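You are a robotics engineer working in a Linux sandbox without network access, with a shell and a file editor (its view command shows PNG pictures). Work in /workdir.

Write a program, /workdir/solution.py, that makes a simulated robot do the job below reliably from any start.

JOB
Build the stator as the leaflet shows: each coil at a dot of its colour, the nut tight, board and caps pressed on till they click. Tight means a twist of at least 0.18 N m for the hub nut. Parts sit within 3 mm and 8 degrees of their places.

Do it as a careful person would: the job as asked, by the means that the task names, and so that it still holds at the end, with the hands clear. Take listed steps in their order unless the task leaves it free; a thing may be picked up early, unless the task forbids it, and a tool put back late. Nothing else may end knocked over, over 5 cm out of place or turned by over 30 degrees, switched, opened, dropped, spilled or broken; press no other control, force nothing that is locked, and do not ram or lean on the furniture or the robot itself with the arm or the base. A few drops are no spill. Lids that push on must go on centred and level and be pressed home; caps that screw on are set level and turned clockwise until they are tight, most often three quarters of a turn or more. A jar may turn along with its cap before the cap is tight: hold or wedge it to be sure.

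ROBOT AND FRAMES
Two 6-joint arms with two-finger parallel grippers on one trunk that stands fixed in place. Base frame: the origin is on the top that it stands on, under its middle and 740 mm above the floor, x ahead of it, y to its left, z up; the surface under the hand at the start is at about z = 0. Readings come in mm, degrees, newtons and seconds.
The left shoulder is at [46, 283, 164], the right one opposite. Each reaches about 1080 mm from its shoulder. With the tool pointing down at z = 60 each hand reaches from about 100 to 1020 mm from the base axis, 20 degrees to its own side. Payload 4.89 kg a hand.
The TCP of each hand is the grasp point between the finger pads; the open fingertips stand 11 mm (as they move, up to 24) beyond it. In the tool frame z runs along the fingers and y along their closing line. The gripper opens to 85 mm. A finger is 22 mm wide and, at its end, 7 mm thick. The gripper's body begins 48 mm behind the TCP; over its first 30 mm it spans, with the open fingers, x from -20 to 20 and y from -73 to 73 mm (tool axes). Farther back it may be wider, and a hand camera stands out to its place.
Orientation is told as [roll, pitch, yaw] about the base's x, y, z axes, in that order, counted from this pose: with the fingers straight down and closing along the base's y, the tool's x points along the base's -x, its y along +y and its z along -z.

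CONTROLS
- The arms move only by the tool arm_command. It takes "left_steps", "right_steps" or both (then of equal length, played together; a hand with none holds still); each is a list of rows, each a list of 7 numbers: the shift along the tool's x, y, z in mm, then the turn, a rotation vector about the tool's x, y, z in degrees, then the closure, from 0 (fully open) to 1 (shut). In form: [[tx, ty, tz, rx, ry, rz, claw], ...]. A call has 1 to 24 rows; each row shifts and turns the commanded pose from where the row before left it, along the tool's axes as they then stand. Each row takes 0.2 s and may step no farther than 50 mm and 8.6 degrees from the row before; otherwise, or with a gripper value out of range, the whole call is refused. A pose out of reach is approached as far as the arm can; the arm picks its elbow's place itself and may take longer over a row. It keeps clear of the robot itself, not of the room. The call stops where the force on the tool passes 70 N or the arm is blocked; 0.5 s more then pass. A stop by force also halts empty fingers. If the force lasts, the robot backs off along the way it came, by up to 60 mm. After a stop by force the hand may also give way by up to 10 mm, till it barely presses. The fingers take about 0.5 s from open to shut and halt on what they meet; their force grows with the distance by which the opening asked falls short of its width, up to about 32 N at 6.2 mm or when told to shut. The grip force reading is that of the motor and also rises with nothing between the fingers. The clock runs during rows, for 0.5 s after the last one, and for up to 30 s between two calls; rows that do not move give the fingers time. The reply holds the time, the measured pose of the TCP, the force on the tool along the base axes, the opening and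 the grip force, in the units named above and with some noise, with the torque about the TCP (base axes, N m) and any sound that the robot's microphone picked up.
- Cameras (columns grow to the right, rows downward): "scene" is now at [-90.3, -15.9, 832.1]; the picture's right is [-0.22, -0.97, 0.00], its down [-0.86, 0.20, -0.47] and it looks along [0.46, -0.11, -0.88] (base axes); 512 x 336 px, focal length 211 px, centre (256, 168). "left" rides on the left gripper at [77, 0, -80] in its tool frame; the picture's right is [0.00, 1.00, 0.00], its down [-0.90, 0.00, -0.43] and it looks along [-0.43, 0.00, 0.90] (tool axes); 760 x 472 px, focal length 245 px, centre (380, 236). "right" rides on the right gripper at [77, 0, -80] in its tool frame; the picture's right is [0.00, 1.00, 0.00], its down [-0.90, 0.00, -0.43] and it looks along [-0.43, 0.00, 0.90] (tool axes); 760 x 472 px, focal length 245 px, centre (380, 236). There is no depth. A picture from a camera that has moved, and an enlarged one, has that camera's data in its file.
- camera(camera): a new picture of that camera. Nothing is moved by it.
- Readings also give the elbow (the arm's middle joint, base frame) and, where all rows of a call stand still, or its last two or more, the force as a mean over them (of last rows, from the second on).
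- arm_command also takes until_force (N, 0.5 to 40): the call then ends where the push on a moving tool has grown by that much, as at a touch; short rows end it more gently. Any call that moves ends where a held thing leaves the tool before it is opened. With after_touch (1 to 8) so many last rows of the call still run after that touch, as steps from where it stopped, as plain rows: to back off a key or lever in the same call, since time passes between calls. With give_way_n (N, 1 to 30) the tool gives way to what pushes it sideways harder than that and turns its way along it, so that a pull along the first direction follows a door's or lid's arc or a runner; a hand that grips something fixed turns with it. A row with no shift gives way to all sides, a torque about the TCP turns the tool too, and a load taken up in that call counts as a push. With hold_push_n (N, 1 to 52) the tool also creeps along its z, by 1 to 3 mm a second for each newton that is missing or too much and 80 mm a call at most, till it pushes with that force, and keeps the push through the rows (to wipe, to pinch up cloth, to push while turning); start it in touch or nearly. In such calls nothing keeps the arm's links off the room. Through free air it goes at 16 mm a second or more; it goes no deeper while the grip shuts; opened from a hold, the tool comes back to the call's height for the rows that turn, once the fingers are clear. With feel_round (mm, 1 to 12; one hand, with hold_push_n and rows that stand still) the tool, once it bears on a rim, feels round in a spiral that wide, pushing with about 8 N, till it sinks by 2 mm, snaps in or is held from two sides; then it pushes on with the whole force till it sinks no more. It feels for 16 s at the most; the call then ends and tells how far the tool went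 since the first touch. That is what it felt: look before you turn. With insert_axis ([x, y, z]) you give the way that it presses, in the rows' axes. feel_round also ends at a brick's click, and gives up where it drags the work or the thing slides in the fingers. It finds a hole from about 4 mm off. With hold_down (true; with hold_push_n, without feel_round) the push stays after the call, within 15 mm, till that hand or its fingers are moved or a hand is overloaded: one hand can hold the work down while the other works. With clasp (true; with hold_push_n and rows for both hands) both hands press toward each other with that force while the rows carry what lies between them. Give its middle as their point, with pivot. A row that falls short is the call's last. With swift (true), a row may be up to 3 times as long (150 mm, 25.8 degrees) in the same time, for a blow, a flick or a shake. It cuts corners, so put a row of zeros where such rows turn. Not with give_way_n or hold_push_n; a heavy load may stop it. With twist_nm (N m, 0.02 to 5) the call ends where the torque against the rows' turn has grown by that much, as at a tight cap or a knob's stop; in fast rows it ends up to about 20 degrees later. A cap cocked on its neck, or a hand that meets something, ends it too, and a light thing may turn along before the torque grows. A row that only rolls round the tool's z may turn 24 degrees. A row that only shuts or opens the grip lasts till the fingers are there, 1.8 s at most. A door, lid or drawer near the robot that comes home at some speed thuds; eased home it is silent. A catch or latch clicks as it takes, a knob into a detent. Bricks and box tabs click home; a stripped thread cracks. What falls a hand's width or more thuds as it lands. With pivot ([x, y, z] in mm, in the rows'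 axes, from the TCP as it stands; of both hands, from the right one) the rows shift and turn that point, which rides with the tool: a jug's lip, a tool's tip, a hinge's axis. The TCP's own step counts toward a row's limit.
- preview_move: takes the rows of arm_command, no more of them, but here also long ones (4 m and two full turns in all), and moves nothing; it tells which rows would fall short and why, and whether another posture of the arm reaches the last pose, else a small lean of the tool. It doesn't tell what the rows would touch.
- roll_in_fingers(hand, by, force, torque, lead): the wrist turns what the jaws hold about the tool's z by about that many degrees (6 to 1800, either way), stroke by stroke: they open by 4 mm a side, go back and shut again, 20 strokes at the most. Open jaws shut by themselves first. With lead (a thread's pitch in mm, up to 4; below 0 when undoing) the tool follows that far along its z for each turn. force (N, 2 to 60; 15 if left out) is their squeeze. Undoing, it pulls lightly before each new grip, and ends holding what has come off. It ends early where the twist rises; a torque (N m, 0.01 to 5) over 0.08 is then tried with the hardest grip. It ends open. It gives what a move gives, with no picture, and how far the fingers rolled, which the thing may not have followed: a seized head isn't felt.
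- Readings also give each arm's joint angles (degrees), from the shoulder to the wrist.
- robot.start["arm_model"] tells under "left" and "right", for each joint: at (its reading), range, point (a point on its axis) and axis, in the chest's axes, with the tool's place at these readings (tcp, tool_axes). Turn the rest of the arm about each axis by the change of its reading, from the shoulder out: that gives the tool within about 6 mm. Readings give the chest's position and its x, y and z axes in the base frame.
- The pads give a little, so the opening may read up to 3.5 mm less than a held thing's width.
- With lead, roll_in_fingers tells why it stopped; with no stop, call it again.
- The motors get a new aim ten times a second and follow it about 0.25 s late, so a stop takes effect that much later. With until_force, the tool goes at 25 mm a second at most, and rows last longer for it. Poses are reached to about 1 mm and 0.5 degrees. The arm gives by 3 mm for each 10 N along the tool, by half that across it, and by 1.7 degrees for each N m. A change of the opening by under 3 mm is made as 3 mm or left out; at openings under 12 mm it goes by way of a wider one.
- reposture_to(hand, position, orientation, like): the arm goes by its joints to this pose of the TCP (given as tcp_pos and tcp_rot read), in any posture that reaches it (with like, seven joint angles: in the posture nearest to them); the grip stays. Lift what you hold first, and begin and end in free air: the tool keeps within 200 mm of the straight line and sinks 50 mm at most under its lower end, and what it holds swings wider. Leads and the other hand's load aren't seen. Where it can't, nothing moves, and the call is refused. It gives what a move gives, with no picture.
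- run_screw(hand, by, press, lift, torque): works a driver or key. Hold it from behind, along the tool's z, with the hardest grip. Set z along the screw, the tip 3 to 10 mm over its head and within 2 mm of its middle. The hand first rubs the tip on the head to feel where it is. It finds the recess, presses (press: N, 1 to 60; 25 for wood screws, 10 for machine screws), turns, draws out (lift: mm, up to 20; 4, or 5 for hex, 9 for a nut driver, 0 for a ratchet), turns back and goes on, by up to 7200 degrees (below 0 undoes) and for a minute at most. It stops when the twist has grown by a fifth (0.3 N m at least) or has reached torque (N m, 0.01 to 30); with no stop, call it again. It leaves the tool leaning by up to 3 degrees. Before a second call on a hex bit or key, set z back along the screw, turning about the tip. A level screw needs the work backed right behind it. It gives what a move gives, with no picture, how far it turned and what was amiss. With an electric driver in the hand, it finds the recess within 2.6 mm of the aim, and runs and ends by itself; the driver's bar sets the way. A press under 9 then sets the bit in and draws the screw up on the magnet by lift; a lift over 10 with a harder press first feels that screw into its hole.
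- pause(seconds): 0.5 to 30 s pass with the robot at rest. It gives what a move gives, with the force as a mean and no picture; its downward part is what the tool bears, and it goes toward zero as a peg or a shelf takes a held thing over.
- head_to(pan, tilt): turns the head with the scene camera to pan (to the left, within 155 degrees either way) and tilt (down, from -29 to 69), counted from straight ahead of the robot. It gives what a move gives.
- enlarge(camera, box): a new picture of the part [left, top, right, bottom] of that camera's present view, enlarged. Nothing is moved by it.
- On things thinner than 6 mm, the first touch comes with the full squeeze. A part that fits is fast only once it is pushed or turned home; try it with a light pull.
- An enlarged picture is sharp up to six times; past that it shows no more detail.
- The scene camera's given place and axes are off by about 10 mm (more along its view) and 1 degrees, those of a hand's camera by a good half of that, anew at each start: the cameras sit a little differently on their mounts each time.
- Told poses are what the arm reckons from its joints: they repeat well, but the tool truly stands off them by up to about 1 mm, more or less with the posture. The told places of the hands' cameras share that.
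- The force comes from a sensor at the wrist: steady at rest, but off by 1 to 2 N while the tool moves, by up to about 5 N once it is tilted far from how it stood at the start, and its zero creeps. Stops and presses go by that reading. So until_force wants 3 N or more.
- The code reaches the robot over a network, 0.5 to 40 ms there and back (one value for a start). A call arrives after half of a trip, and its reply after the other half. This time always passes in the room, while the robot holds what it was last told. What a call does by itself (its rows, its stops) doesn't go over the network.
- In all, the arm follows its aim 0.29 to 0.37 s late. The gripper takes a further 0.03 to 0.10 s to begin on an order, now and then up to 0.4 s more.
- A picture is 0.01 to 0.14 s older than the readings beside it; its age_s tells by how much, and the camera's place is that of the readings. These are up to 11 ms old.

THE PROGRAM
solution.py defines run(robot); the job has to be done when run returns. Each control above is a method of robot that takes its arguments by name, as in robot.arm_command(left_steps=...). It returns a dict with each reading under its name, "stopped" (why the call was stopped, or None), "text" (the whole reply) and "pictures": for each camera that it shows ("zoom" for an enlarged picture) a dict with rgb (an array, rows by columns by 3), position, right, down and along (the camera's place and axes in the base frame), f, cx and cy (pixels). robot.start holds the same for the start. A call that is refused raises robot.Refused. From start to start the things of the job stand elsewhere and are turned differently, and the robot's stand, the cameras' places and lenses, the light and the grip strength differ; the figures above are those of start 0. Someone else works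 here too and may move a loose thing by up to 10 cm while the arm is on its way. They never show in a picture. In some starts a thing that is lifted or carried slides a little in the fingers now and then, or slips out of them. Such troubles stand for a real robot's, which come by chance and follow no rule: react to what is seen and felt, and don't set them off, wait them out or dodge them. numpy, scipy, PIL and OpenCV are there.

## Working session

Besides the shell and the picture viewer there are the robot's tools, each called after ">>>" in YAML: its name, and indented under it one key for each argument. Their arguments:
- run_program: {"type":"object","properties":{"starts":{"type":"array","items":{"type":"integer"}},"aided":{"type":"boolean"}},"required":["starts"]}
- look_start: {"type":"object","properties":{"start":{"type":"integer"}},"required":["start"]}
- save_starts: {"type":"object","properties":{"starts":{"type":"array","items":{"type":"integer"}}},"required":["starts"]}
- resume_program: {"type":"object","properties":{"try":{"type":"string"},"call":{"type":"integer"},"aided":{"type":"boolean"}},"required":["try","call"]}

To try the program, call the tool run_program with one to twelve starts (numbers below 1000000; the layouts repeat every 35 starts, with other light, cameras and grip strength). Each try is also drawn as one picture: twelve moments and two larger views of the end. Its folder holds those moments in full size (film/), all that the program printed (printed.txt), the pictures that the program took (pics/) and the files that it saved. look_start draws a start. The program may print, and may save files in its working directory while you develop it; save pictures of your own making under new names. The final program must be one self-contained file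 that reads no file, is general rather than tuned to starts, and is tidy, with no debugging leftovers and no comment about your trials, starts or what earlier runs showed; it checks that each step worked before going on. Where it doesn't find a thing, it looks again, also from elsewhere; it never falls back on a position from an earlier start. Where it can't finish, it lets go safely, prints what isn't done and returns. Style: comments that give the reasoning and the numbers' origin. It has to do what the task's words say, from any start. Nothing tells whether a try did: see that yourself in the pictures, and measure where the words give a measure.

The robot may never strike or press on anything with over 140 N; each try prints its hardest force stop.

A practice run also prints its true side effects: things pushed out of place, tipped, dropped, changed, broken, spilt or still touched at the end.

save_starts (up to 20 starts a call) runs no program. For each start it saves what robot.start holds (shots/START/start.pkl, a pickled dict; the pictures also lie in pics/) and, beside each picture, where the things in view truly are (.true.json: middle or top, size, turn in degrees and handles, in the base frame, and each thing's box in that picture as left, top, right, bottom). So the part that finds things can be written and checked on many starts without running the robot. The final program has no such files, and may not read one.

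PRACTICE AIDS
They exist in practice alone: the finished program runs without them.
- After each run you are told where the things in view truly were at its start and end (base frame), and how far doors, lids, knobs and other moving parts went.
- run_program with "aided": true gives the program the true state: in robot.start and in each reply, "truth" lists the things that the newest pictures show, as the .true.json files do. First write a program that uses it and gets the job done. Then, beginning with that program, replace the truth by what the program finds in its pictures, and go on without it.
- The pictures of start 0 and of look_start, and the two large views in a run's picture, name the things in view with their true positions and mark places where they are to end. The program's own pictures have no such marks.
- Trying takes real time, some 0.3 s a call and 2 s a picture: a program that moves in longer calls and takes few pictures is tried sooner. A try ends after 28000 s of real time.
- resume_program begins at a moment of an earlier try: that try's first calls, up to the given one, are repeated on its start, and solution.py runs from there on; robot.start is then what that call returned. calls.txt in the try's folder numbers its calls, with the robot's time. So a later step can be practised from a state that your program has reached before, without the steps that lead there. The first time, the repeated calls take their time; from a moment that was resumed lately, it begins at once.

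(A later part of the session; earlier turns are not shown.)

View /workdir/v/a.png

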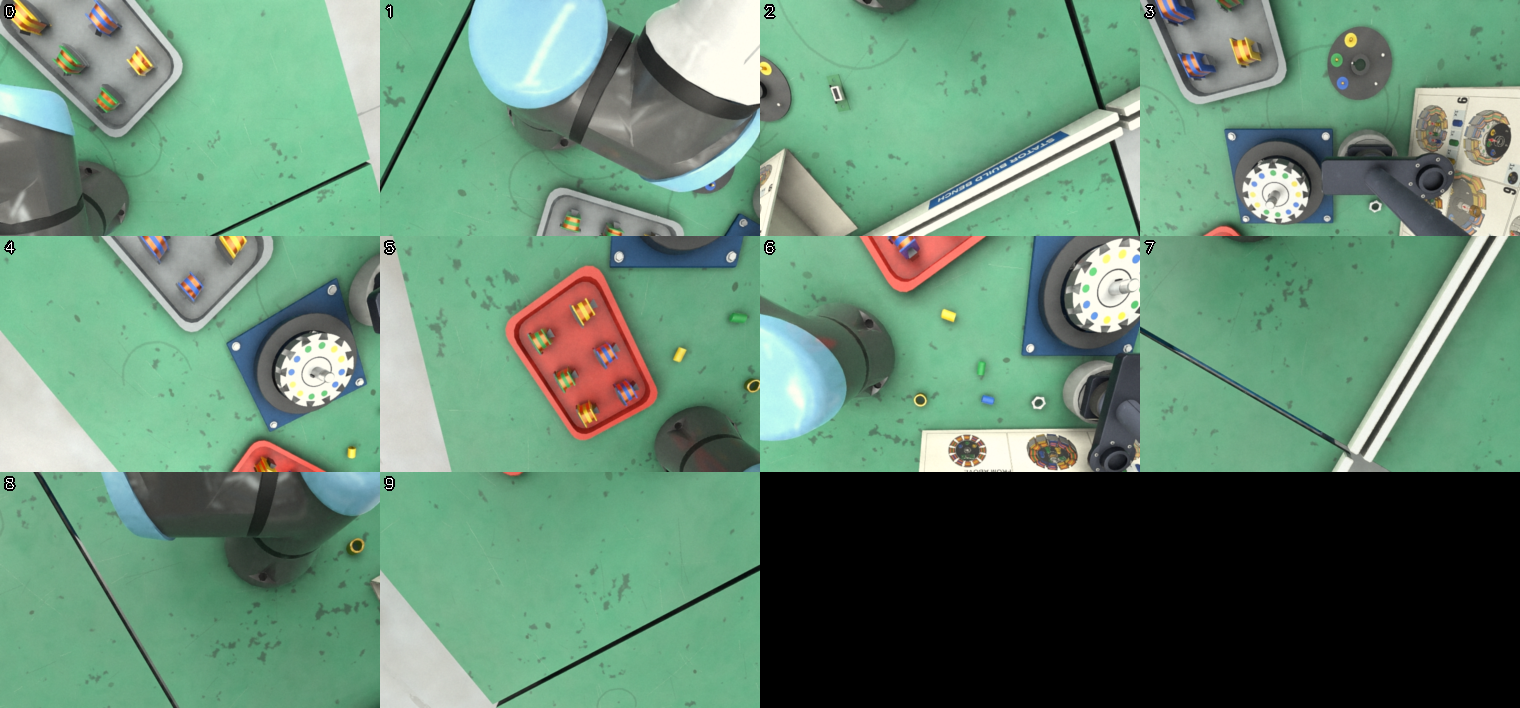

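```bash
cd /workdir && ls && wc -l src/*.py && cat build.sh && cat src/10_head.py src/20_shapes.py src/25_kinds.py
```

```text
base.py
build.sh
cal0.py
cal1.py
dev.py
e0.npy
fitcaps.py
fitshape.py
kin.py
lib.py
meas.py
meas2.py
mont.py
pics
q0.npy
runs
shots
solution.py
src
start0
t1.py
t2.py
t3.py
tab.py
v
x_survey.py
   92 src/10_head.py
  172 src/20_shapes.py
   92 src/25_kinds.py
  214 src/30_view.py
  105 src/35_fixtures.py
   46 src/37_parts.py
  130 src/40_body.py
  138 src/50_room.py
  136 src/60_arm.py
  164 src/70_workplace.py
 1289 total
#!/bin/bash
cd /workdir; cat src/*.py > lib.py; if [ -n "$1" ]; then cat lib.py "$@" > solution.py; else cp lib.py solution.py; fi
"""Builds the segmented stator of the leaflet.

Order of work, as on the leaflet: four yellow, four green and four blue coils, the terminal plate,
the spacer, the nut, the hall board and the three caps.

Every part goes through the same loop: find it, look at it again from just above, grip it, see how
it sits in the fingers, line it up with its seat in the same picture, push it home by feel, let go
and check it by eye. A part that lies on its side, or that no hand can take with the grip it needs
for assembly, is first stood upright on a free spot of the bench.

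Units are mm, degrees, newtons and seconds. Poses are 4 x 4 matrices, in the base frame unless
said otherwise. The sizes of the parts were triangulated from close pictures of them.
"""
import functools
import itertools
from dataclasses import dataclass

import cv2
import numpy as np
from scipy import ndimage
from scipy.optimize import least_squares
from scipy.sparse import csgraph
from scipy.spatial import ConvexHull
from scipy.spatial.transform import Rotation

X, Y, Z = np.eye(3)


class Trouble(Exception):
    """A step did not work. The message says what was seen or felt."""


# ---------------------------------------------------------------------------------------------
# Poses
# ---------------------------------------------------------------------------------------------

def make_pose(axes, place=(0, 0, 0)):
    pose = np.eye(4)
    pose[:3, :3] = axes
    pose[:3, 3] = place
    return pose


def shift(place):
    return make_pose(np.eye(3), place)


def turn(vector):
    """The turn by a rotation vector in degrees."""
    return make_pose(Rotation.from_rotvec(vector, degrees=True).as_matrix())


def nudge(six):
    """A shift (first three numbers) and a turn (last three) as one pose."""
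    return shift(six[:3]) @ turn(six[3:])


def inverse(pose):
    return make_pose(pose[:3, :3].T, -pose[:3, :3].T @ pose[:3, 3])


def apply(pose, points):
    return np.asarray(points, float) @ pose[:3, :3].T + pose[:3, 3]


def difference(start, end):
    """The six numbers that nudge start onto end, in start's own axes."""
    step = inverse(start) @ end
    return np.r_[step[:3, 3], Rotation.from_matrix(step[:3, :3]).as_rotvec(degrees=True)]


def apart(start, end):
    """The distance and the angle between two poses."""
    six = difference(start, end)
    return np.linalg.norm(six[:3]), np.linalg.norm(six[3:])


def unit(vectors):
    return vectors / (np.linalg.norm(vectors, axis=-1, keepdims=True) + 1e-12)


def polar(radius, angle, z=0.0):
    return np.array([radius * np.cos(np.radians(angle)), radius * np.sin(np.radians(angle)), z])


def heading(vector):
    return np.degrees(np.arctan2(vector[1], vector[0]))


DOWN = make_pose(np.diag([-1.0, 1.0, -1.0]))    # the tool at roll = pitch = yaw = 0


# ---------------------------------------------------------------------------------------------
# Shapes: each thing is a few convex pieces of one colour each
# ---------------------------------------------------------------------------------------------

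def box(x, y, z, bevel=0.0):
    """The corners of a box, given by its ranges; bevel breaks its edges."""
    low, high = np.transpose([x, y, z]).astype(float)
    insets = (1 - np.eye(3)) * bevel
    return np.array([corner for inset in insets
                     for corner in itertools.product(*zip(low + inset, high - inset))])


def lathe(profile, at=(0, 0), sides=24):
    """The corners of a round body about an upright axis; profile lists (radius, height)."""
    return np.array([polar(radius, angle, z) + [*at, 0] for radius, z in profile
                     for angle in np.arange(sides) * 360 / sides])


def spot(radius, z, at=(0, 0)):
    """A round mark or hole, drawn as a film on a level face."""
    return lathe([(radius, z - 0.05), (radius, z + 0.05)], at)


def upright_prism(outline, z):
    """A prism whose outline lists (x, y) for one side and is mirrored to the other."""
    return np.array([(x, side * y, h) for x, y in outline for side in (1, -1) for h in z])


class Shape:
    """Convex pieces, with points along their edges for matching against pictures."""

    def __init__(self, pieces):
        self.colours = [colour for colour, _ in pieces]
        self.pieces = [corners for _, corners in pieces]
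        self.corners = np.vstack(self.pieces)
        self.planes = []
        samples = []
        for number, corners in enumerate(self.pieces):
            hull = ConvexHull(corners)
            self.planes.append(np.unique(hull.equations.round(5), axis=0))
            for face, neighbours in enumerate(hull.neighbors):
                for opposite, other in enumerate(neighbours):
                    normals = hull.equations[[face, other], :3]
                    a, b = corners[np.delete(hull.simplices[face], opposite)]
                    length = np.linalg.norm(b - a)
                    if other < face or normals[0] @ normals[1] > 0.9999 or length < 0.3:
                        continue
                    count = int(np.ceil(length / 1.5))
                    samples += [(*(a + (b - a) * (k + 0.5) / count), *unit(b - a),
                                 *normals.ravel(), number) for k in range(count)]
        samples = np.array(samples)
        self.points, self.tangents = samples[:, 0:3], samples[:, 3:6]
        self.normals = samples[:, 6:12].reshape(-1, 2, 3)
        self.radius = np.linalg.norm(self.corners, axis=1).max()

    def cast(self, pose, origin, targets):
        """For the rays from origin to targets: the first piece hit (-1 for none), and how far
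        along the ray (1 is at the target)."""
        back = inverse(pose)
        origin = apply(back, origin)
        rays = (apply(back, targets) - origin).astype(np.float32)
        first, depth = np.full(len(rays), -1), np.full(len(rays), np.inf)
        near = np.flatnonzero(np.linalg.norm(np.cross(origin, unit(rays)), axis=1) < self.radius)
        for number, planes in enumerate(self.planes):
            slope = planes[:, :3].astype(np.float32) @ rays[near].T + np.float32(1e-9)
            reach = -(planes[:, :3] @ origin + planes[:, 3]).astype(np.float32)[:, None] / slope
            enter = np.where(slope < 0, reach, 0).max(0)
            hit = (enter < np.where(slope > 0, reach, np.inf).min(0)) & (enter < depth[near])
            first[near[hit]], depth[near[hit]] = number, enter[hit]
        return first, depth


def fingertip(opening):
    """How far the fingertips stand beyond the TCP, found by touching the bench."""
    return float(np.interp(opening, [0, 22, 40, 60, 85], [24.4, 24.3, 22.8, 19.2, 11.0]))


def finger_boxes(opening):
    """The ranges of pad, backing and knuckle of the finger on the tool's +y side."""
    tip, face = fingertip(opening), opening / 2
    return [((-11, 11), (face, face + 7), (tip - 42, tip)),
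            ((-10, 10), (face + 7, face + 13.5), (tip - 42, tip - 8)),
            ((-17, 17), (face, face + 27), (tip - 75, tip - 42))]


def finger_shape(opening):
    """The fingers as they hide things from the hand's own camera, a little oversize."""
    return Shape([("hand", box(np.add(x, [-1, 1]), np.add(y, [0, 1]), np.add(z, [-20, 0.7]))
                   * [1, side, 1]) for x, y, z in finger_boxes(opening) for side in (1, -1)])


def winding(x_ends, proud):
    """A stretch of a coil's winding: a rounded rectangle that grows toward the shoe."""
    corners = []
    for x in x_ends:
        radius, end = (np.interp(x, [-6.9, 11], sizes) + proud for sizes in ([7.2, 9.3], [21.6, 22.7]))
        for angle, y, z in itertools.product(range(0, 91, 15), (1, -1), (1, -1)):
            across, up, _ = polar(radius, angle) + [4.1, end - radius, 0]
            corners.append((x, y * across, z * up))
    return np.array(corners)


def coil_shape(colour):
    """x runs from the dovetail to the pole shoe, z along the dovetail."""
    shoe = [(13.1, 18.1)] + [(17.6 - y * y / 158, y) for y in np.linspace(0, 18.1, 5)]
    return Shape([(colour, box((-9.0, -6.9), (-12.3, 12.3), (-23.9, 23.9), 0.5)),
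                  (colour, box((11.0, 13.1), (-14.9, 14.9), (-23.9, 23.9), 0.5)),
                  ("copper", winding((-6.9, 11.0), 0.0)),
                  (colour, winding((-1.0, 5.1), 0.2)),
                  ("iron", upright_prism([(-18, 6.5), (-9, 3.5)], (-12, 12))),
                  ("iron", upright_prism(shoe, (-12, 12)))])


DOTS = ["yellow", "yellow", "green", "green", "blue", "blue"] * 2     # from the key, anticlockwise
DOT_PLACES = np.array([polar(36.5, 30 * number, 73) for number in range(12)])
KEY_PLACE = np.array([9.0, 0, 87])
DOT_RING = Shape([(colour, spot(4.7, 73, at[:2])) for colour, at in zip(DOTS, DOT_PLACES)])

# The hub on its fixture. x runs toward the key; the origin is on the bench.
HUB = Shape([("blue", box((-78, 78), (-78, 78), (0, 13))),
             ("dark", lathe([(75, 13), (75, 36)])),
             ("pale", lathe([(50, 49), (50, 73)])),
             ("steel", lathe([(7.4, 73), (7.4, 112)], sides=12))]
            + [("steel", lathe([(7, 13), (7, 20)], (x, y), 6)) for x in (-66, 66) for y in (-66, 66)])

TRAY_FLOOR = 4
TRAY = Shape([("tray", box((-115, 115), (-80, 80), (0, TRAY_FLOOR)))]
             + [("tray", box((-115, 115), (66, 80), (0, 18)) * [1, side, 1]) for side in (1, -1)]
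             + [("tray", box((101, 115), (-80, 80), (0, 18)) * [side, 1, 1]) for side in (1, -1)])

# The leaflet leans back along x from its lower edge, where the origin is. It is drawn as a stair,
# 6 mm oversize. The bench's back rail runs a little behind its stand.
LEAFLET_HALF, LEAFLET_TOP, RAIL = 210, np.array([149.0, 0, 265]), 235
LEAFLET = Shape([("paper", box((LEAFLET_TOP[0] * step / 30 - 6, 200), (-216, 216),
                               (0, LEAFLET_TOP[2] * (step + 1) / 30))) for step in range(30)])

# The foot of the camera mast, in the base frame.
MAST_FOOT = Shape([("mast", lathe([(60, 0), (60, 45)])), ("mast", box((-125, 71), (-23, 23), (0, 111)))])

STUDS = {"yellow": polar(36, -55), "green": polar(36, 0), "blue": polar(36, 55)}    # on the plate
PINS = np.array([(-31.0, 20, 0), (-31.0, -20, 0)])

# x runs toward the keyway; the origin is in the middle of the underside.
PLATE = Shape([("dark", lathe([(50, 0), (50, 2.8)], sides=48)), ("dark", lathe([(14, 2.8), (14, 13.9)])),
               ("hole", spot(8.1, 13.9)), ("pale", spot(1.2, 14, (12.4, 0)))]
              + [(colour, spot(9, 3, at[:2])) for colour, at in STUDS.items()]
              + [("stud", lathe([(2.4, 3), (2.4, 11.9), (1.8, 12.6)], at[:2], 12)) for at in STUDS.values()]
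              + [("pale", lathe([(2.1, 2.8), (2.1, 7.5), (1.4, 8.2)], at[:2], 12)) for at in PINS])

SPACER = Shape([("brass", lathe([(10.8, -6), (11.5, -5.3), (11.5, 5.3), (10.8, 6)]))]
               + [(colour, spot(radius, side * z)) for side in (1, -1)
                  for colour, radius, z in (("brass", 10.8, 6), ("hole", 9, 6.05))])

# Two of its flats face along y.
NUT = Shape([("pale", lathe([(12.7, -4.7), (12.7, 4.7)], sides=6)),
             ("pale", lathe([(10.1, -5.5), (11, -4.7), (11, 4.7), (10.1, 5.5)]))]
            + [(colour, spot(radius, side * z)) for side in (1, -1)
               for colour, radius, z in (("pale", 10.1, 5.5), ("hole", 8.1, 5.55))])

# The sensors are on the -x side; the origin is on the underside, between the holes.
BOARD = Shape([("green", box((-10, 10), (-27, 27), (0, 1.55))),
               ("pale", box((-4, 8), (-10, 10), (1.55, 14.6), 0.9)),
               ("dark", box((-1.5, 5.5), (-8, 8), (14.55, 14.7)))]
              + [("hole", spot(2.5, 1.55, (0, y))) for y in PINS[:, 1]]
              + [("dark", box((-8.7, -6.8), (y - 1.9, y + 1.9), (1.55, 6.4))) for y in (-12, 0, 12)])


def cap_shape(colour):
    """The closed, chamfered end is up."""
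    return Shape([(colour, lathe([(6.5, -10.5), (6.5, 9.05), (5.1, 10.5)])), ("hole", spot(2.9, -10.5))])


# ---------------------------------------------------------------------------------------------
# The kinds of parts: how they look, lie, are gripped and go in
# ---------------------------------------------------------------------------------------------

def spins(step, extent=360):
    return [turn(Z * angle) for angle in range(0, extent, step)]


@dataclass(eq=False)
class Grip:
    """A way to pinch a part. The frame's origin lies between the two faces and its y runs across
    them. The fingertips go bite mm past the origin, but stay above floor along the frame's z."""
    frame: np.ndarray
    width: float
    bite: float
    floor: float = -np.inf
    assembles: bool = True              # whether the part can be put in its seat with this grip

    @property
    def gape(self):
        return self.width + 13          # wide enough to go round a part that is 6 mm off


def grips(middle, frames, *sizes, **more):
    """The same grip under each of a part's symmetries."""
    return [Grip(frame @ shift(middle), *sizes, **more) for frame in frames]


@dataclass(eq=False)
class Kind:
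    name: str
    shape: Shape
    marks: dict             # the colours that tell it, each with the least area (mm2) ever in sight
    downs: list             # the directions that may point down when it rests, the upright one first
    grips: list
    likenesses: list        # turns after which it looks and fits the same
    count: int = 1

    def resting(self, down):
        """Its pose on a floor at the origin, with that direction down."""
        down = unit(np.array(down, float))
        axis = np.cross(down, -Z)
        angle = np.degrees(np.arctan2(np.linalg.norm(axis), -down[2]))
        return shift(Z * (self.shape.corners @ down).max()) @ turn(unit(axis + 1e-9 * Y) * angle)


ENDS = [np.eye(4), turn(X * 180)]       # either end up
COLOURS = ["yellow", "green", "blue"]

# A coil is taken by the end of its two flanges. The fingertips stay 2.5 mm above the dovetail,
# whose end is level with the top of the hub once the coil is home.
COIL_GRIPS = grips([0, -2.05, 20], [end @ turn(Z * 90) for end in ENDS], 22.1, 6, floor=-5.5)
# One that has fallen on its shoe or dovetail is taken by the edges of the shoe.
COIL_GRIPS += grips([12, 0, 0], ENDS[:1], 36.2, 8, assembles=False)
COILS = {colour: Kind(f"{colour} coil", coil_shape(colour), {colour: 60, "copper": 60},
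                      [-Z, (-0.27, 0.96, 0), X, -X, (-0.8, 0, -0.6)], COIL_GRIPS, ENDS, count=4)
         for colour in COLOURS}
CAPS = {colour: Kind(f"{colour} cap", cap_shape(colour), {colour: 60}, [-Z, X, Z],
                     grips([0, 0, 3], spins(15, 180), 13, 6.5), spins(15))
        for colour in COLOURS}
TERMINAL_PLATE = Kind("terminal plate", PLATE, {"dark": 3000, "yellow": 60, "green": 40, "blue": 60}, [-Z],
                      grips([0, 0, 10], spins(15, 180), 28, 6, floor=-5), [np.eye(4)])
BRASS_SPACER = Kind("spacer", SPACER, {"brass": 50}, [-Z, X], grips([0, 0, 0], spins(15, 180), 23, 4),
                    [spin @ end for spin in spins(15) for end in ENDS])
HUB_NUT = Kind("nut", NUT, {"pale": 70}, [-Z, Y], grips([0, 0, 0], spins(60, 180), 22, 4),
               [spin @ end for spin in spins(60) for end in ENDS])
# The board is taken by its connector, above the sensors; by its ends only to turn it over.
HALL_BOARD = Kind("hall board", BOARD, {"pale": 50, "dark": 30}, [-Z, (0.99, 0, 0.16), (-0.92, 0, 0.39), Z],
                  grips([2, 0, 11], ENDS[:1], 20, 6, floor=-4)
                  + grips([0, 0, 0.8], ENDS[:1], 54, 6, assembles=False), [np.eye(4)])
KINDS = [TERMINAL_PLATE, *COILS.values(), HALL_BOARD, HUB_NUT, BRASS_SPACER, *CAPS.values()]   # by size


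@dataclass(eq=False)
class Part:
    kind: Kind
    pose: np.ndarray = None             # None while it is held or lost
    seated: bool = False

    @property
    def name(self):
        return self.kind.name


@dataclass(eq=False)
class Hold:
    """A part in the fingers; pose is in the tool's frame."""
    part: Part
    grip: Grip
    pose: np.ndarray
```

```bash
cd /workdir && cat src/30_view.py src/35_fixtures.py src/37_parts.py
```

```text
# ---------------------------------------------------------------------------------------------
# Pictures
# ---------------------------------------------------------------------------------------------

# Colours are told apart by log(green / red) and log(green / blue), which shade does not change.
BENCH_TINT = np.array([0.47, 0.25])     # the bench mat, averaged over many lights and cameras


def tints(rgb):
    logs = np.log(rgb + 6.0)            # the 6 keeps grain in black areas from looking coloured
    return logs[..., 1] - logs[..., 0], logs[..., 1] - logs[..., 2]


def bench_pixels(rgb):
    over_red, over_blue = tints(rgb)
    return ((over_red > 0.25) & (over_red < 0.75) & (over_blue > 0.1) & (over_blue < 0.45)
            & (rgb[..., 1] > 60))


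def white_balance(rgb):
    """The channel gains that give the bench, seen in a wide picture, its usual colour."""
    rgb = cv2.blur(rgb.astype(np.float32), (3, 3))
    mat = bench_pixels(rgb)
    if mat.mean() < 0.03:
        return np.ones(3, np.float32)
    red, blue = np.exp([np.median(tint[mat]) for tint in tints(rgb)] - BENCH_TINT)
    return np.array([red, 1, blue], np.float32)


def colour_maps(rgb, bench_level):
    """For each colour, how surely (0 to 1) each pixel has it."""
    def above(values, limit, width=0.1):
        return np.clip((values - limit) / width + 0.5, 0, 1)

    a, b = tints(rgb)
    light = rgb[..., 1] / bench_level
    grey = 1 - above(np.hypot(a - 0.03, 1.3 * b), 0.25)
    return {"yellow": above(b, 0.62) * above(a, -0.42) * (1 - above(a, 0.22)),
            "brass": above(b, 0.55) * above(a, -0.7) * (1 - above(a, 0.25)),
            "copper": above(b, 0.3) * (1 - above(a, -0.42)),
            "green": above(b, 0.4, 0.08) * above(a, 0.22),
            "blue": (1 - above(b, -0.28)) * above(a, 0.05),
            "pale": grey * above(light, 0.7, 0.2),
            "dark": grey * (1 - above(light, 0.7, 0.2)),
            "bench": (above(a, 0.25) * (1 - above(a, 0.75)) * above(b, 0.1)
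                      * (1 - above(b, 0.42, 0.08)))}


def told_camera(picture):
    """The camera's pose as told: x to the picture's right, y down it, z along the view."""
    axes = np.column_stack([picture["right"], picture["down"], picture["along"]])
    return make_pose(Rotation.from_matrix(axes).as_matrix(), picture["position"])


class View:
    """A picture and the camera that took it, which is off its told pose by error. tool and
    opening are those of the hand that it rides on."""

    def __init__(self, picture, gains, error=np.eye(4), tool=None, opening=None):
        raw = picture["rgb"].astype(np.float32)
        self.rgb = cv2.GaussianBlur(raw, (0, 0), 0.7) * gains
        self.told, self.tool = told_camera(picture), tool
        self.camera = self.told @ error
        self.blockers = [] if tool is None else [(finger_shape(opening), tool)]
        self.focal = picture["f"]
        self.centre = np.array([picture["cx"], picture["cy"]]) - 0.5    # pixel 0 spans 0 to 1
        # Each picture has its own exposure; the bench is the measure of light and dark.
        mat = bench_pixels(self.rgb)
        self.bench_level = np.median(self.rgb[mat, 1]) if mat.mean() > 0.05 else 150.0

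    @property
    def eye(self):
        return self.camera[:3, 3]

    def pixels(self, points):
        local = apply(inverse(self.camera), points)
        return self.centre + self.focal * local[..., :2] / np.maximum(local[..., 2:], 1e-3)

    def on_level(self, pixels, z):
        """Where the rays through these pixels meet the level plane at height z."""
        flat = (np.asarray(pixels, float) - self.centre) / self.focal
        rays = np.concatenate([flat, np.ones_like(flat[..., :1])], -1) @ self.camera[:3, :3].T
        return self.eye + rays * (z - self.eye[2]) / rays[..., 2:]

    def shows(self, points):
        """Whether each point is in the picture and not behind a thing known to be in the way."""
        flat = points.reshape(-1, 3)
        pixels = self.pixels(flat)
        seen = ((pixels > 1) & (pixels < np.subtract(self.rgb.shape[1::-1], 2))).all(1)
        for shape, pose in self.blockers:
            seen[seen] = shape.cast(pose, self.eye, flat[seen])[1] > 1
        return seen.reshape(points.shape[:-1])

    def colours_at(self, pixels):
        return cv2.remap(self.rgb, pixels.astype(np.float32), None, cv2.INTER_LINEAR,
                         borderMode=cv2.BORDER_REPLICATE)

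    def flatten(self, frame, half, cell):
        """The picture redrawn on the x-y plane of a frame, out to half from its origin: the
        cells' places, their colour maps, and which of them the picture shows."""
        steps = np.arange(-int(half / cell), int(half / cell) + 1) * cell
        places = apply(frame, np.stack(np.meshgrid(steps, steps, [0], indexing="ij"), -1)[:, :, 0])
        seen = self.shows(places)
        maps = colour_maps(self.colours_at(self.pixels(places)), self.bench_level)
        return places, {name: (sure * seen).astype(np.float32) for name, sure in maps.items()}, seen


def match_colours(view, shape, colours, guesses, reach, frame=None):
    """Slides each guessed pose over the x-y plane of a frame (level if none is given), by up to
    reach, to where the shape's colours best cover those of the picture. Gives (overlap, pose),
    the best first; the overlap is the shared area over the joint area, from 0 to 1."""
    middle = np.mean([apply(guess, shape.corners).mean(0) for guess in guesses], axis=0)
    frame = shift(middle) @ make_pose(np.eye(3) if frame is None else frame[:3, :3])
    cell = max(0.6, shape.radius / 35)
    halo = 2 * int(4 / cell) + 1                        # no such colour is expected 4 mm around
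    inner = int((1.15 * shape.radius + 6) / cell)
    slide = int(np.ceil(reach / cell))
    places, maps, seen = view.flatten(frame, (inner + slide + 0.5) * cell, cell)
    window = places[slide:-slide, slide:-slide]
    seen = seen.astype(np.float32)
    coloured = np.minimum(sum(maps[colour] for colour in colours), 1)

    def cover(image, mask):
        return cv2.matchTemplate(image, mask.astype(np.float32), cv2.TM_CCORR)

    found = []
    for guess in guesses:
        piece = shape.cast(guess, view.eye, window.reshape(-1, 3))[0].reshape(window.shape[:2])
        drawn = np.array(shape.colours + [""])[piece]
        expected = np.isin(drawn, colours)
        around = cv2.dilate((piece >= 0).astype(np.uint8), np.ones((halo, halo), np.uint8))
        shared = sum(cover(maps[colour], drawn == colour) for colour in colours)
        # What is hidden counts a little, so that a sliver at the picture's edge cannot win.
        joint = (cover(0.9 * seen + 0.1, expected) + cover(coloured, (around > 0) & (drawn != "hole"))
                 - shared)
        overlap = shared / (joint + 1)
        best = np.unravel_index(overlap.argmax(), overlap.shape)
        offset = frame[:3, :2] @ (np.array(best) - slide) * cell
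        found.append((float(overlap[best]), shift(offset) @ guess))
    return sorted(found, key=lambda entry: -entry[0])


def visible_edges(view, shape, pose):
    """Which of the shape's edge points are outlines or sharp creases that the picture shows."""
    sight = apply(inverse(pose), view.eye) - shape.points
    facing = np.einsum("nkj,nj->nk", shape.normals, sight) > 0
    sharp = (shape.normals[:, 0] * shape.normals[:, 1]).sum(1) < 0.5
    chosen = np.flatnonzero((facing[:, 0] != facing[:, 1]) | (facing.all(1) & sharp))
    points = apply(pose, shape.points[chosen])
    hidden = (1 - shape.cast(pose, view.eye, points)[1]) * np.linalg.norm(sight[chosen], axis=1)
    return chosen[(hidden < 0.25) & view.shows(points)]


def nearest_edges(view, shape, pose, chosen, reach):
    """Looks across each edge point, up to reach mm to either side, for the picture's edge.
    Gives the pixel found, the direction across, the pixels per mm and whether there was one."""
    points = apply(pose, shape.points[chosen])
    pixels = view.pixels(points)
    along = unit(view.pixels(points + 0.1 * shape.tangents[chosen] @ pose[:3, :3].T) - pixels)
    across = along[:, ::-1] * [1, -1]
    scale = np.median(view.focal / apply(inverse(view.camera), points)[:, 2])
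    span = max(reach * scale, 2.0)
    steps = np.arange(-np.ceil(span) - 2, np.ceil(span) + 2.1, 0.5)
    lines = pixels[:, None] + steps[:, None] * across[:, None]
    # The root evens out light and shade; three lines side by side even out the grain.
    profile = np.sqrt(sum(view.colours_at(lines + k * along[:, None]) for k in (-1.5, 0, 1.5)) / 3)
    slope = np.linalg.norm(profile[:, 4:] - profile[:, :-4], axis=2)
    left, here, right = slope[:, :-2], slope[:, 1:-1], slope[:, 2:]
    steps = steps[3:-3]
    merit = np.where((here >= left) & (here > right), here, 0) * np.exp(-(steps / span) ** 2)
    rows, best = np.arange(len(points)), merit.argmax(1)
    left, here, right = left[rows, best], here[rows, best], right[rows, best]
    offset = steps[best] + 0.25 * (right - left) / np.maximum(2 * here - left - right, 1e-6)
    found = (merit[rows, best] > 0) & (here > 0.45)     # grain alone stays under this
    return pixels + offset[:, None] * across, across, scale, found


def fit_edges(views, shape, pose, slack, axes=np.eye(4), widest=1.6):
    """Refines a pose till the shape's edges lie on those of the pictures, which are sought up to
    widest mm away. slack tells how far the pose may be off along and about the given axes (mm and
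    degrees). Gives the pose and the share of the shape's edges that the pictures confirm."""
    centre = make_pose(axes[:3, :3], pose[:3, 3])
    local = inverse(centre) @ pose
    six, share = np.zeros(6), 0.0
    for reach in np.r_[np.geomspace(widest, 0.45, 6), 0.45]:
        now = centre @ nudge(six) @ local
        slopes, misses, fits = [], [], []
        for view in views:
            chosen = visible_edges(view, shape, now)
            if len(chosen) < 12:
                continue
            edge, across, scale, found = nearest_edges(view, shape, now, chosen, reach)

            def miss(change):
                points = apply(centre @ nudge(six + change) @ local, shape.points[chosen])
                return ((view.pixels(points) - edge) * across).sum(1) / scale

            base = miss(np.zeros(6))
            slopes.append(np.array([(miss(step) - base) / 0.01 for step in np.eye(6) * 0.01]).T[found])
            misses.append(base[found])
            fits.append(found & (np.abs(base) < max(0.25, 1.0 / scale)))
        if not fits:
            return pose, 0.0
        slopes, misses, share = np.vstack(slopes), np.concatenate(misses), np.concatenate(fits).mean()
        change, stiff = np.zeros(6), np.diag(1 / np.square(slack))
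        for _ in range(4):
            # Neighbouring points share their errors, so each counts as good to 0.5 mm only.
            weight = 1 / 0.5 ** 2 / (1 + ((misses + slopes @ change) / (0.35 * reach)) ** 2) ** 2
            change = -np.linalg.solve(slopes.T * weight @ slopes + stiff,
                                      slopes.T * weight @ misses + stiff @ six)
        six += change
    return centre @ nudge(six) @ local, float(share)


# ---------------------------------------------------------------------------------------------
# Finding the hub, the leaflet and the trays
# ---------------------------------------------------------------------------------------------

def guess_hub(view, around, reach):
    """The likeliest place of the hub in a wide picture, by its pale top, black disc and blue foot."""
    pose = shift([*around[:2], 0])
    for span in (reach, 40):            # the second round has the perspective right
        guesses = [shift(pose[:3, 3]) @ turn(Z * angle) for angle in (0, 22, 45, 67)]
        pose = match_colours(view, HUB, ["blue", "dark", "pale"], guesses, span)[0][1]
    return pose


def find_dots(view, guess, reach, angles):
    """The pose of the hub by its ring of dots, which leaves half a turn open; None if it is not
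    there."""
    def best(guesses):
        return match_colours(view, DOT_RING, ["yellow", "green", "blue"], guesses, reach)[0]

    pose = best([guess @ turn(Z * angle) for angle in angles])[1]
    # Till the camera is calibrated, the ring may seem up to 20 mm nearer or farther than it is.
    sight = unit(view.eye - apply(pose, 73 * Z))
    overlap, pose = max((best([shift(sight * step) @ pose]) for step in range(-24, 25, 8)),
                        key=lambda found: found[0])
    pose, share = fit_edges([view], DOT_RING, pose, [6, 6, 12, 3, 3, 3], widest=2.5)
    return pose if overlap > 0.25 and share > 0.6 else None


def calibrate(views, rings):
    """Finds how a hand's camera is off its told pose, from pictures taken while the hand turned
    over the hub, and the poses that the ring of dots seemed to have. Gives that error, the true
    pose of the hub and the mean miss in mm."""
    seen = [view.pixels(apply(ring, DOT_PLACES)) for view, ring in zip(views, rings)]
    level = shift([*rings[0][:2, 3], 0]) @ turn(Z * heading(rings[0][:3, 0]))
    # The camera is off by about 6 mm and 0.6 degrees; the fixture stands flat on the bench.
    slack = np.array([6, 6, 6, 0.6, 0.6, 0.6, 20, 20, 0.1, 0.1, 0.1, 5])

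    def misses(unknowns):
        dots, rows = apply(level @ nudge(unknowns[6:]), DOT_PLACES), []
        for view, pixels in zip(views, seen):
            local = apply(inverse(view.told @ nudge(unknowns[:6])), dots)
            rows.append(local[:, :2] - (pixels - view.centre) / view.focal * local[:, 2:])
        return np.ravel(rows)

    best = least_squares(lambda unknowns: np.r_[misses(unknowns) / 0.3, unknowns / slack],
                         np.zeros(12)).x
    hub = level @ nudge(best[6:])
    middle = apply(hub, DOT_PLACES).mean(0)
    return (nudge(best[:6]), shift([*middle[:2], 0]) @ turn(Z * heading(hub[:3, 0])),
            np.abs(misses(best)).mean())


def face_key(views, hub):
    """Turns the hub's pose by half a turn if the black key is on the other side of the shaft."""
    def lightness(pose):
        key = apply(pose, [KEY_PLACE])
        return np.median([view.colours_at(view.pixels(key)[None]).mean() / view.bench_level
                          for view in views if HUB.cast(pose, view.eye, key)[1][0] > 1] or [1.0])

    return min((hub, hub @ turn(Z * 180)), key=lightness)


def paper_and_bench(view):
    """Two images that are 1 on the leaflet's paper and on the bench."""
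    maps = colour_maps(view.rgb, view.bench_level)
    return cv2.morphologyEx(maps["pale"], cv2.MORPH_CLOSE, np.ones((5, 5))), maps["bench"]


def find_leaflet(views, hub):
    """The leaflet's pose and a score up to 1: paper just inside its edges, bench just before it
    and beside it. It stands 150 to 350 mm from the hub and faces it."""
    def probes(inset):
        across = np.linspace(-1, 1, 13)[:, None] * (LEAFLET_HALF - inset) * Y
        up = np.linspace(0.1, 0.8, 8)[:, None] * LEAFLET_TOP
        paper = [across + unit(LEAFLET_TOP) * inset]
        paper += [up + side * (LEAFLET_HALF - inset) * Y for side in (1, -1)]
        beside = [up[:3] * X + side * (LEAFLET_HALF + inset) * Y for side in (1, -1)]
        return np.vstack(paper), np.vstack([across - inset * X] + beside)

    def scores(trials, inset):
        angles = np.radians(trials[:, 2:])
        total = np.zeros(len(trials))
        for kind, points in enumerate(probes(inset)):
            ahead, aside = points[:, 0] + trials[:, :1], points[:, 1] + trials[:, 1:2]
            world = np.stack([ahead * np.cos(angles) - aside * np.sin(angles),
                              ahead * np.sin(angles) + aside * np.cos(angles),
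                              points[:, 2] + 0 * ahead], -1) + hub[:3, 3]
            sums, counts = 0.0, 0.5
            for view, image in zip(views, images):
                pixels = view.pixels(world).astype(np.float32)
                sums += cv2.remap(image[kind], pixels, None, cv2.INTER_NEAREST)
                counts += cv2.remap(np.ones_like(image[kind]), pixels, None, cv2.INTER_NEAREST)
            total += (sums / counts).mean(1) / 2
        return total

    images = [paper_and_bench(view) for view in views]
    trials = np.array(list(itertools.product(range(150, 351, 15), range(-160, 161, 20), range(0, 360, 4))))
    best = trials[scores(trials, 16).argmax()]
    for inset, steps in ((8, (4, 5, 1.0)), (4, (1.5, 2, 0.4))):
        trials = best + np.array(list(itertools.product(range(-5, 6), repeat=3))) * steps
        best = trials[scores(trials, inset).argmax()]
    pose = shift(hub[:3, 3]) @ turn(Z * best[2]) @ shift([*best[:2], 0])
    return pose, scores(best[None], 8)[0]


# ---------------------------------------------------------------------------------------------
# Finding loose parts
# ---------------------------------------------------------------------------------------------

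def likely_places(view, kind, around, reach):
    """Where, within reach of a place, the picture has a patch of the kind's colours and size."""
    cell, height = 1.5, np.ptp(kind.shape.corners[:, 2]) * 0.7
    places, maps, _ = view.flatten(shift([*around[:2], height]), reach + kind.shape.radius, cell)
    size = kind.shape.radius / cell
    window = (2 * int(size) + 1,) * 2
    enough = np.all([cv2.boxFilter(maps[colour], -1, window, normalize=False) * cell ** 2 > least
                     for colour, least in kind.marks.items()], axis=0)
    coloured = np.minimum(sum(maps[colour] for colour in kind.marks), 1)
    patch = cv2.GaussianBlur(coloured, (0, 0), 0.5 * size) - cv2.GaussianBlur(coloured, (0, 0), 1.1 * size)
    peaks = enough & (patch > 0.05) & (patch == cv2.dilate(patch, np.ones(window, np.uint8)))
    peaks &= np.linalg.norm(places[..., :2] - around[:2], axis=2) < reach
    return places[peaks][np.argsort(-patch[peaks])]


def recognise(view, kind, place, floor, downs):
    """The best fit of a part that rests near a place on a floor of that height, in any of the
    given ways. Gives a score from 0 to 1 and the pose."""
    guesses = []
    for down in downs:
        rest = kind.resting(down)
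        middle = np.mean([apply(rest, kind.shape.corners).min(0), apply(rest, kind.shape.corners).max(0)], 0)
        under = view.on_level(view.pixels(place), floor + middle[2]) * [1, 1, 0] + floor * Z
        turns = [spin for spin in spins(10)]
        guesses += [shift(under) @ spin @ rest for spin in turns]
    found = match_colours(view, kind.shape, list(kind.marks), guesses, 0.35 * kind.shape.radius + 3)
    fits, tried = [], []
    for overlap, pose in found:
        if overlap < 0.7 * found[0][0] or len(tried) == 4:
            break
        if all(likeness_gap(kind, pose, other)[1] > 40 for other in tried):
            tried.append(pose)
            pose, share = fit_edges([view], kind.shape, pose, [2, 2, 0.3, 0.3, 0.3, 6])
            fits.append((overlap * share, pose, overlap, share))
    return max(fits, key=lambda fit: fit[0])


def likeness_gap(kind, pose, other):
    """The distance and the angle between two poses of a part, its symmetries left aside."""
    return min((apart(pose @ likeness, other) for likeness in kind.likenesses), key=lambda gap: gap[1])
```

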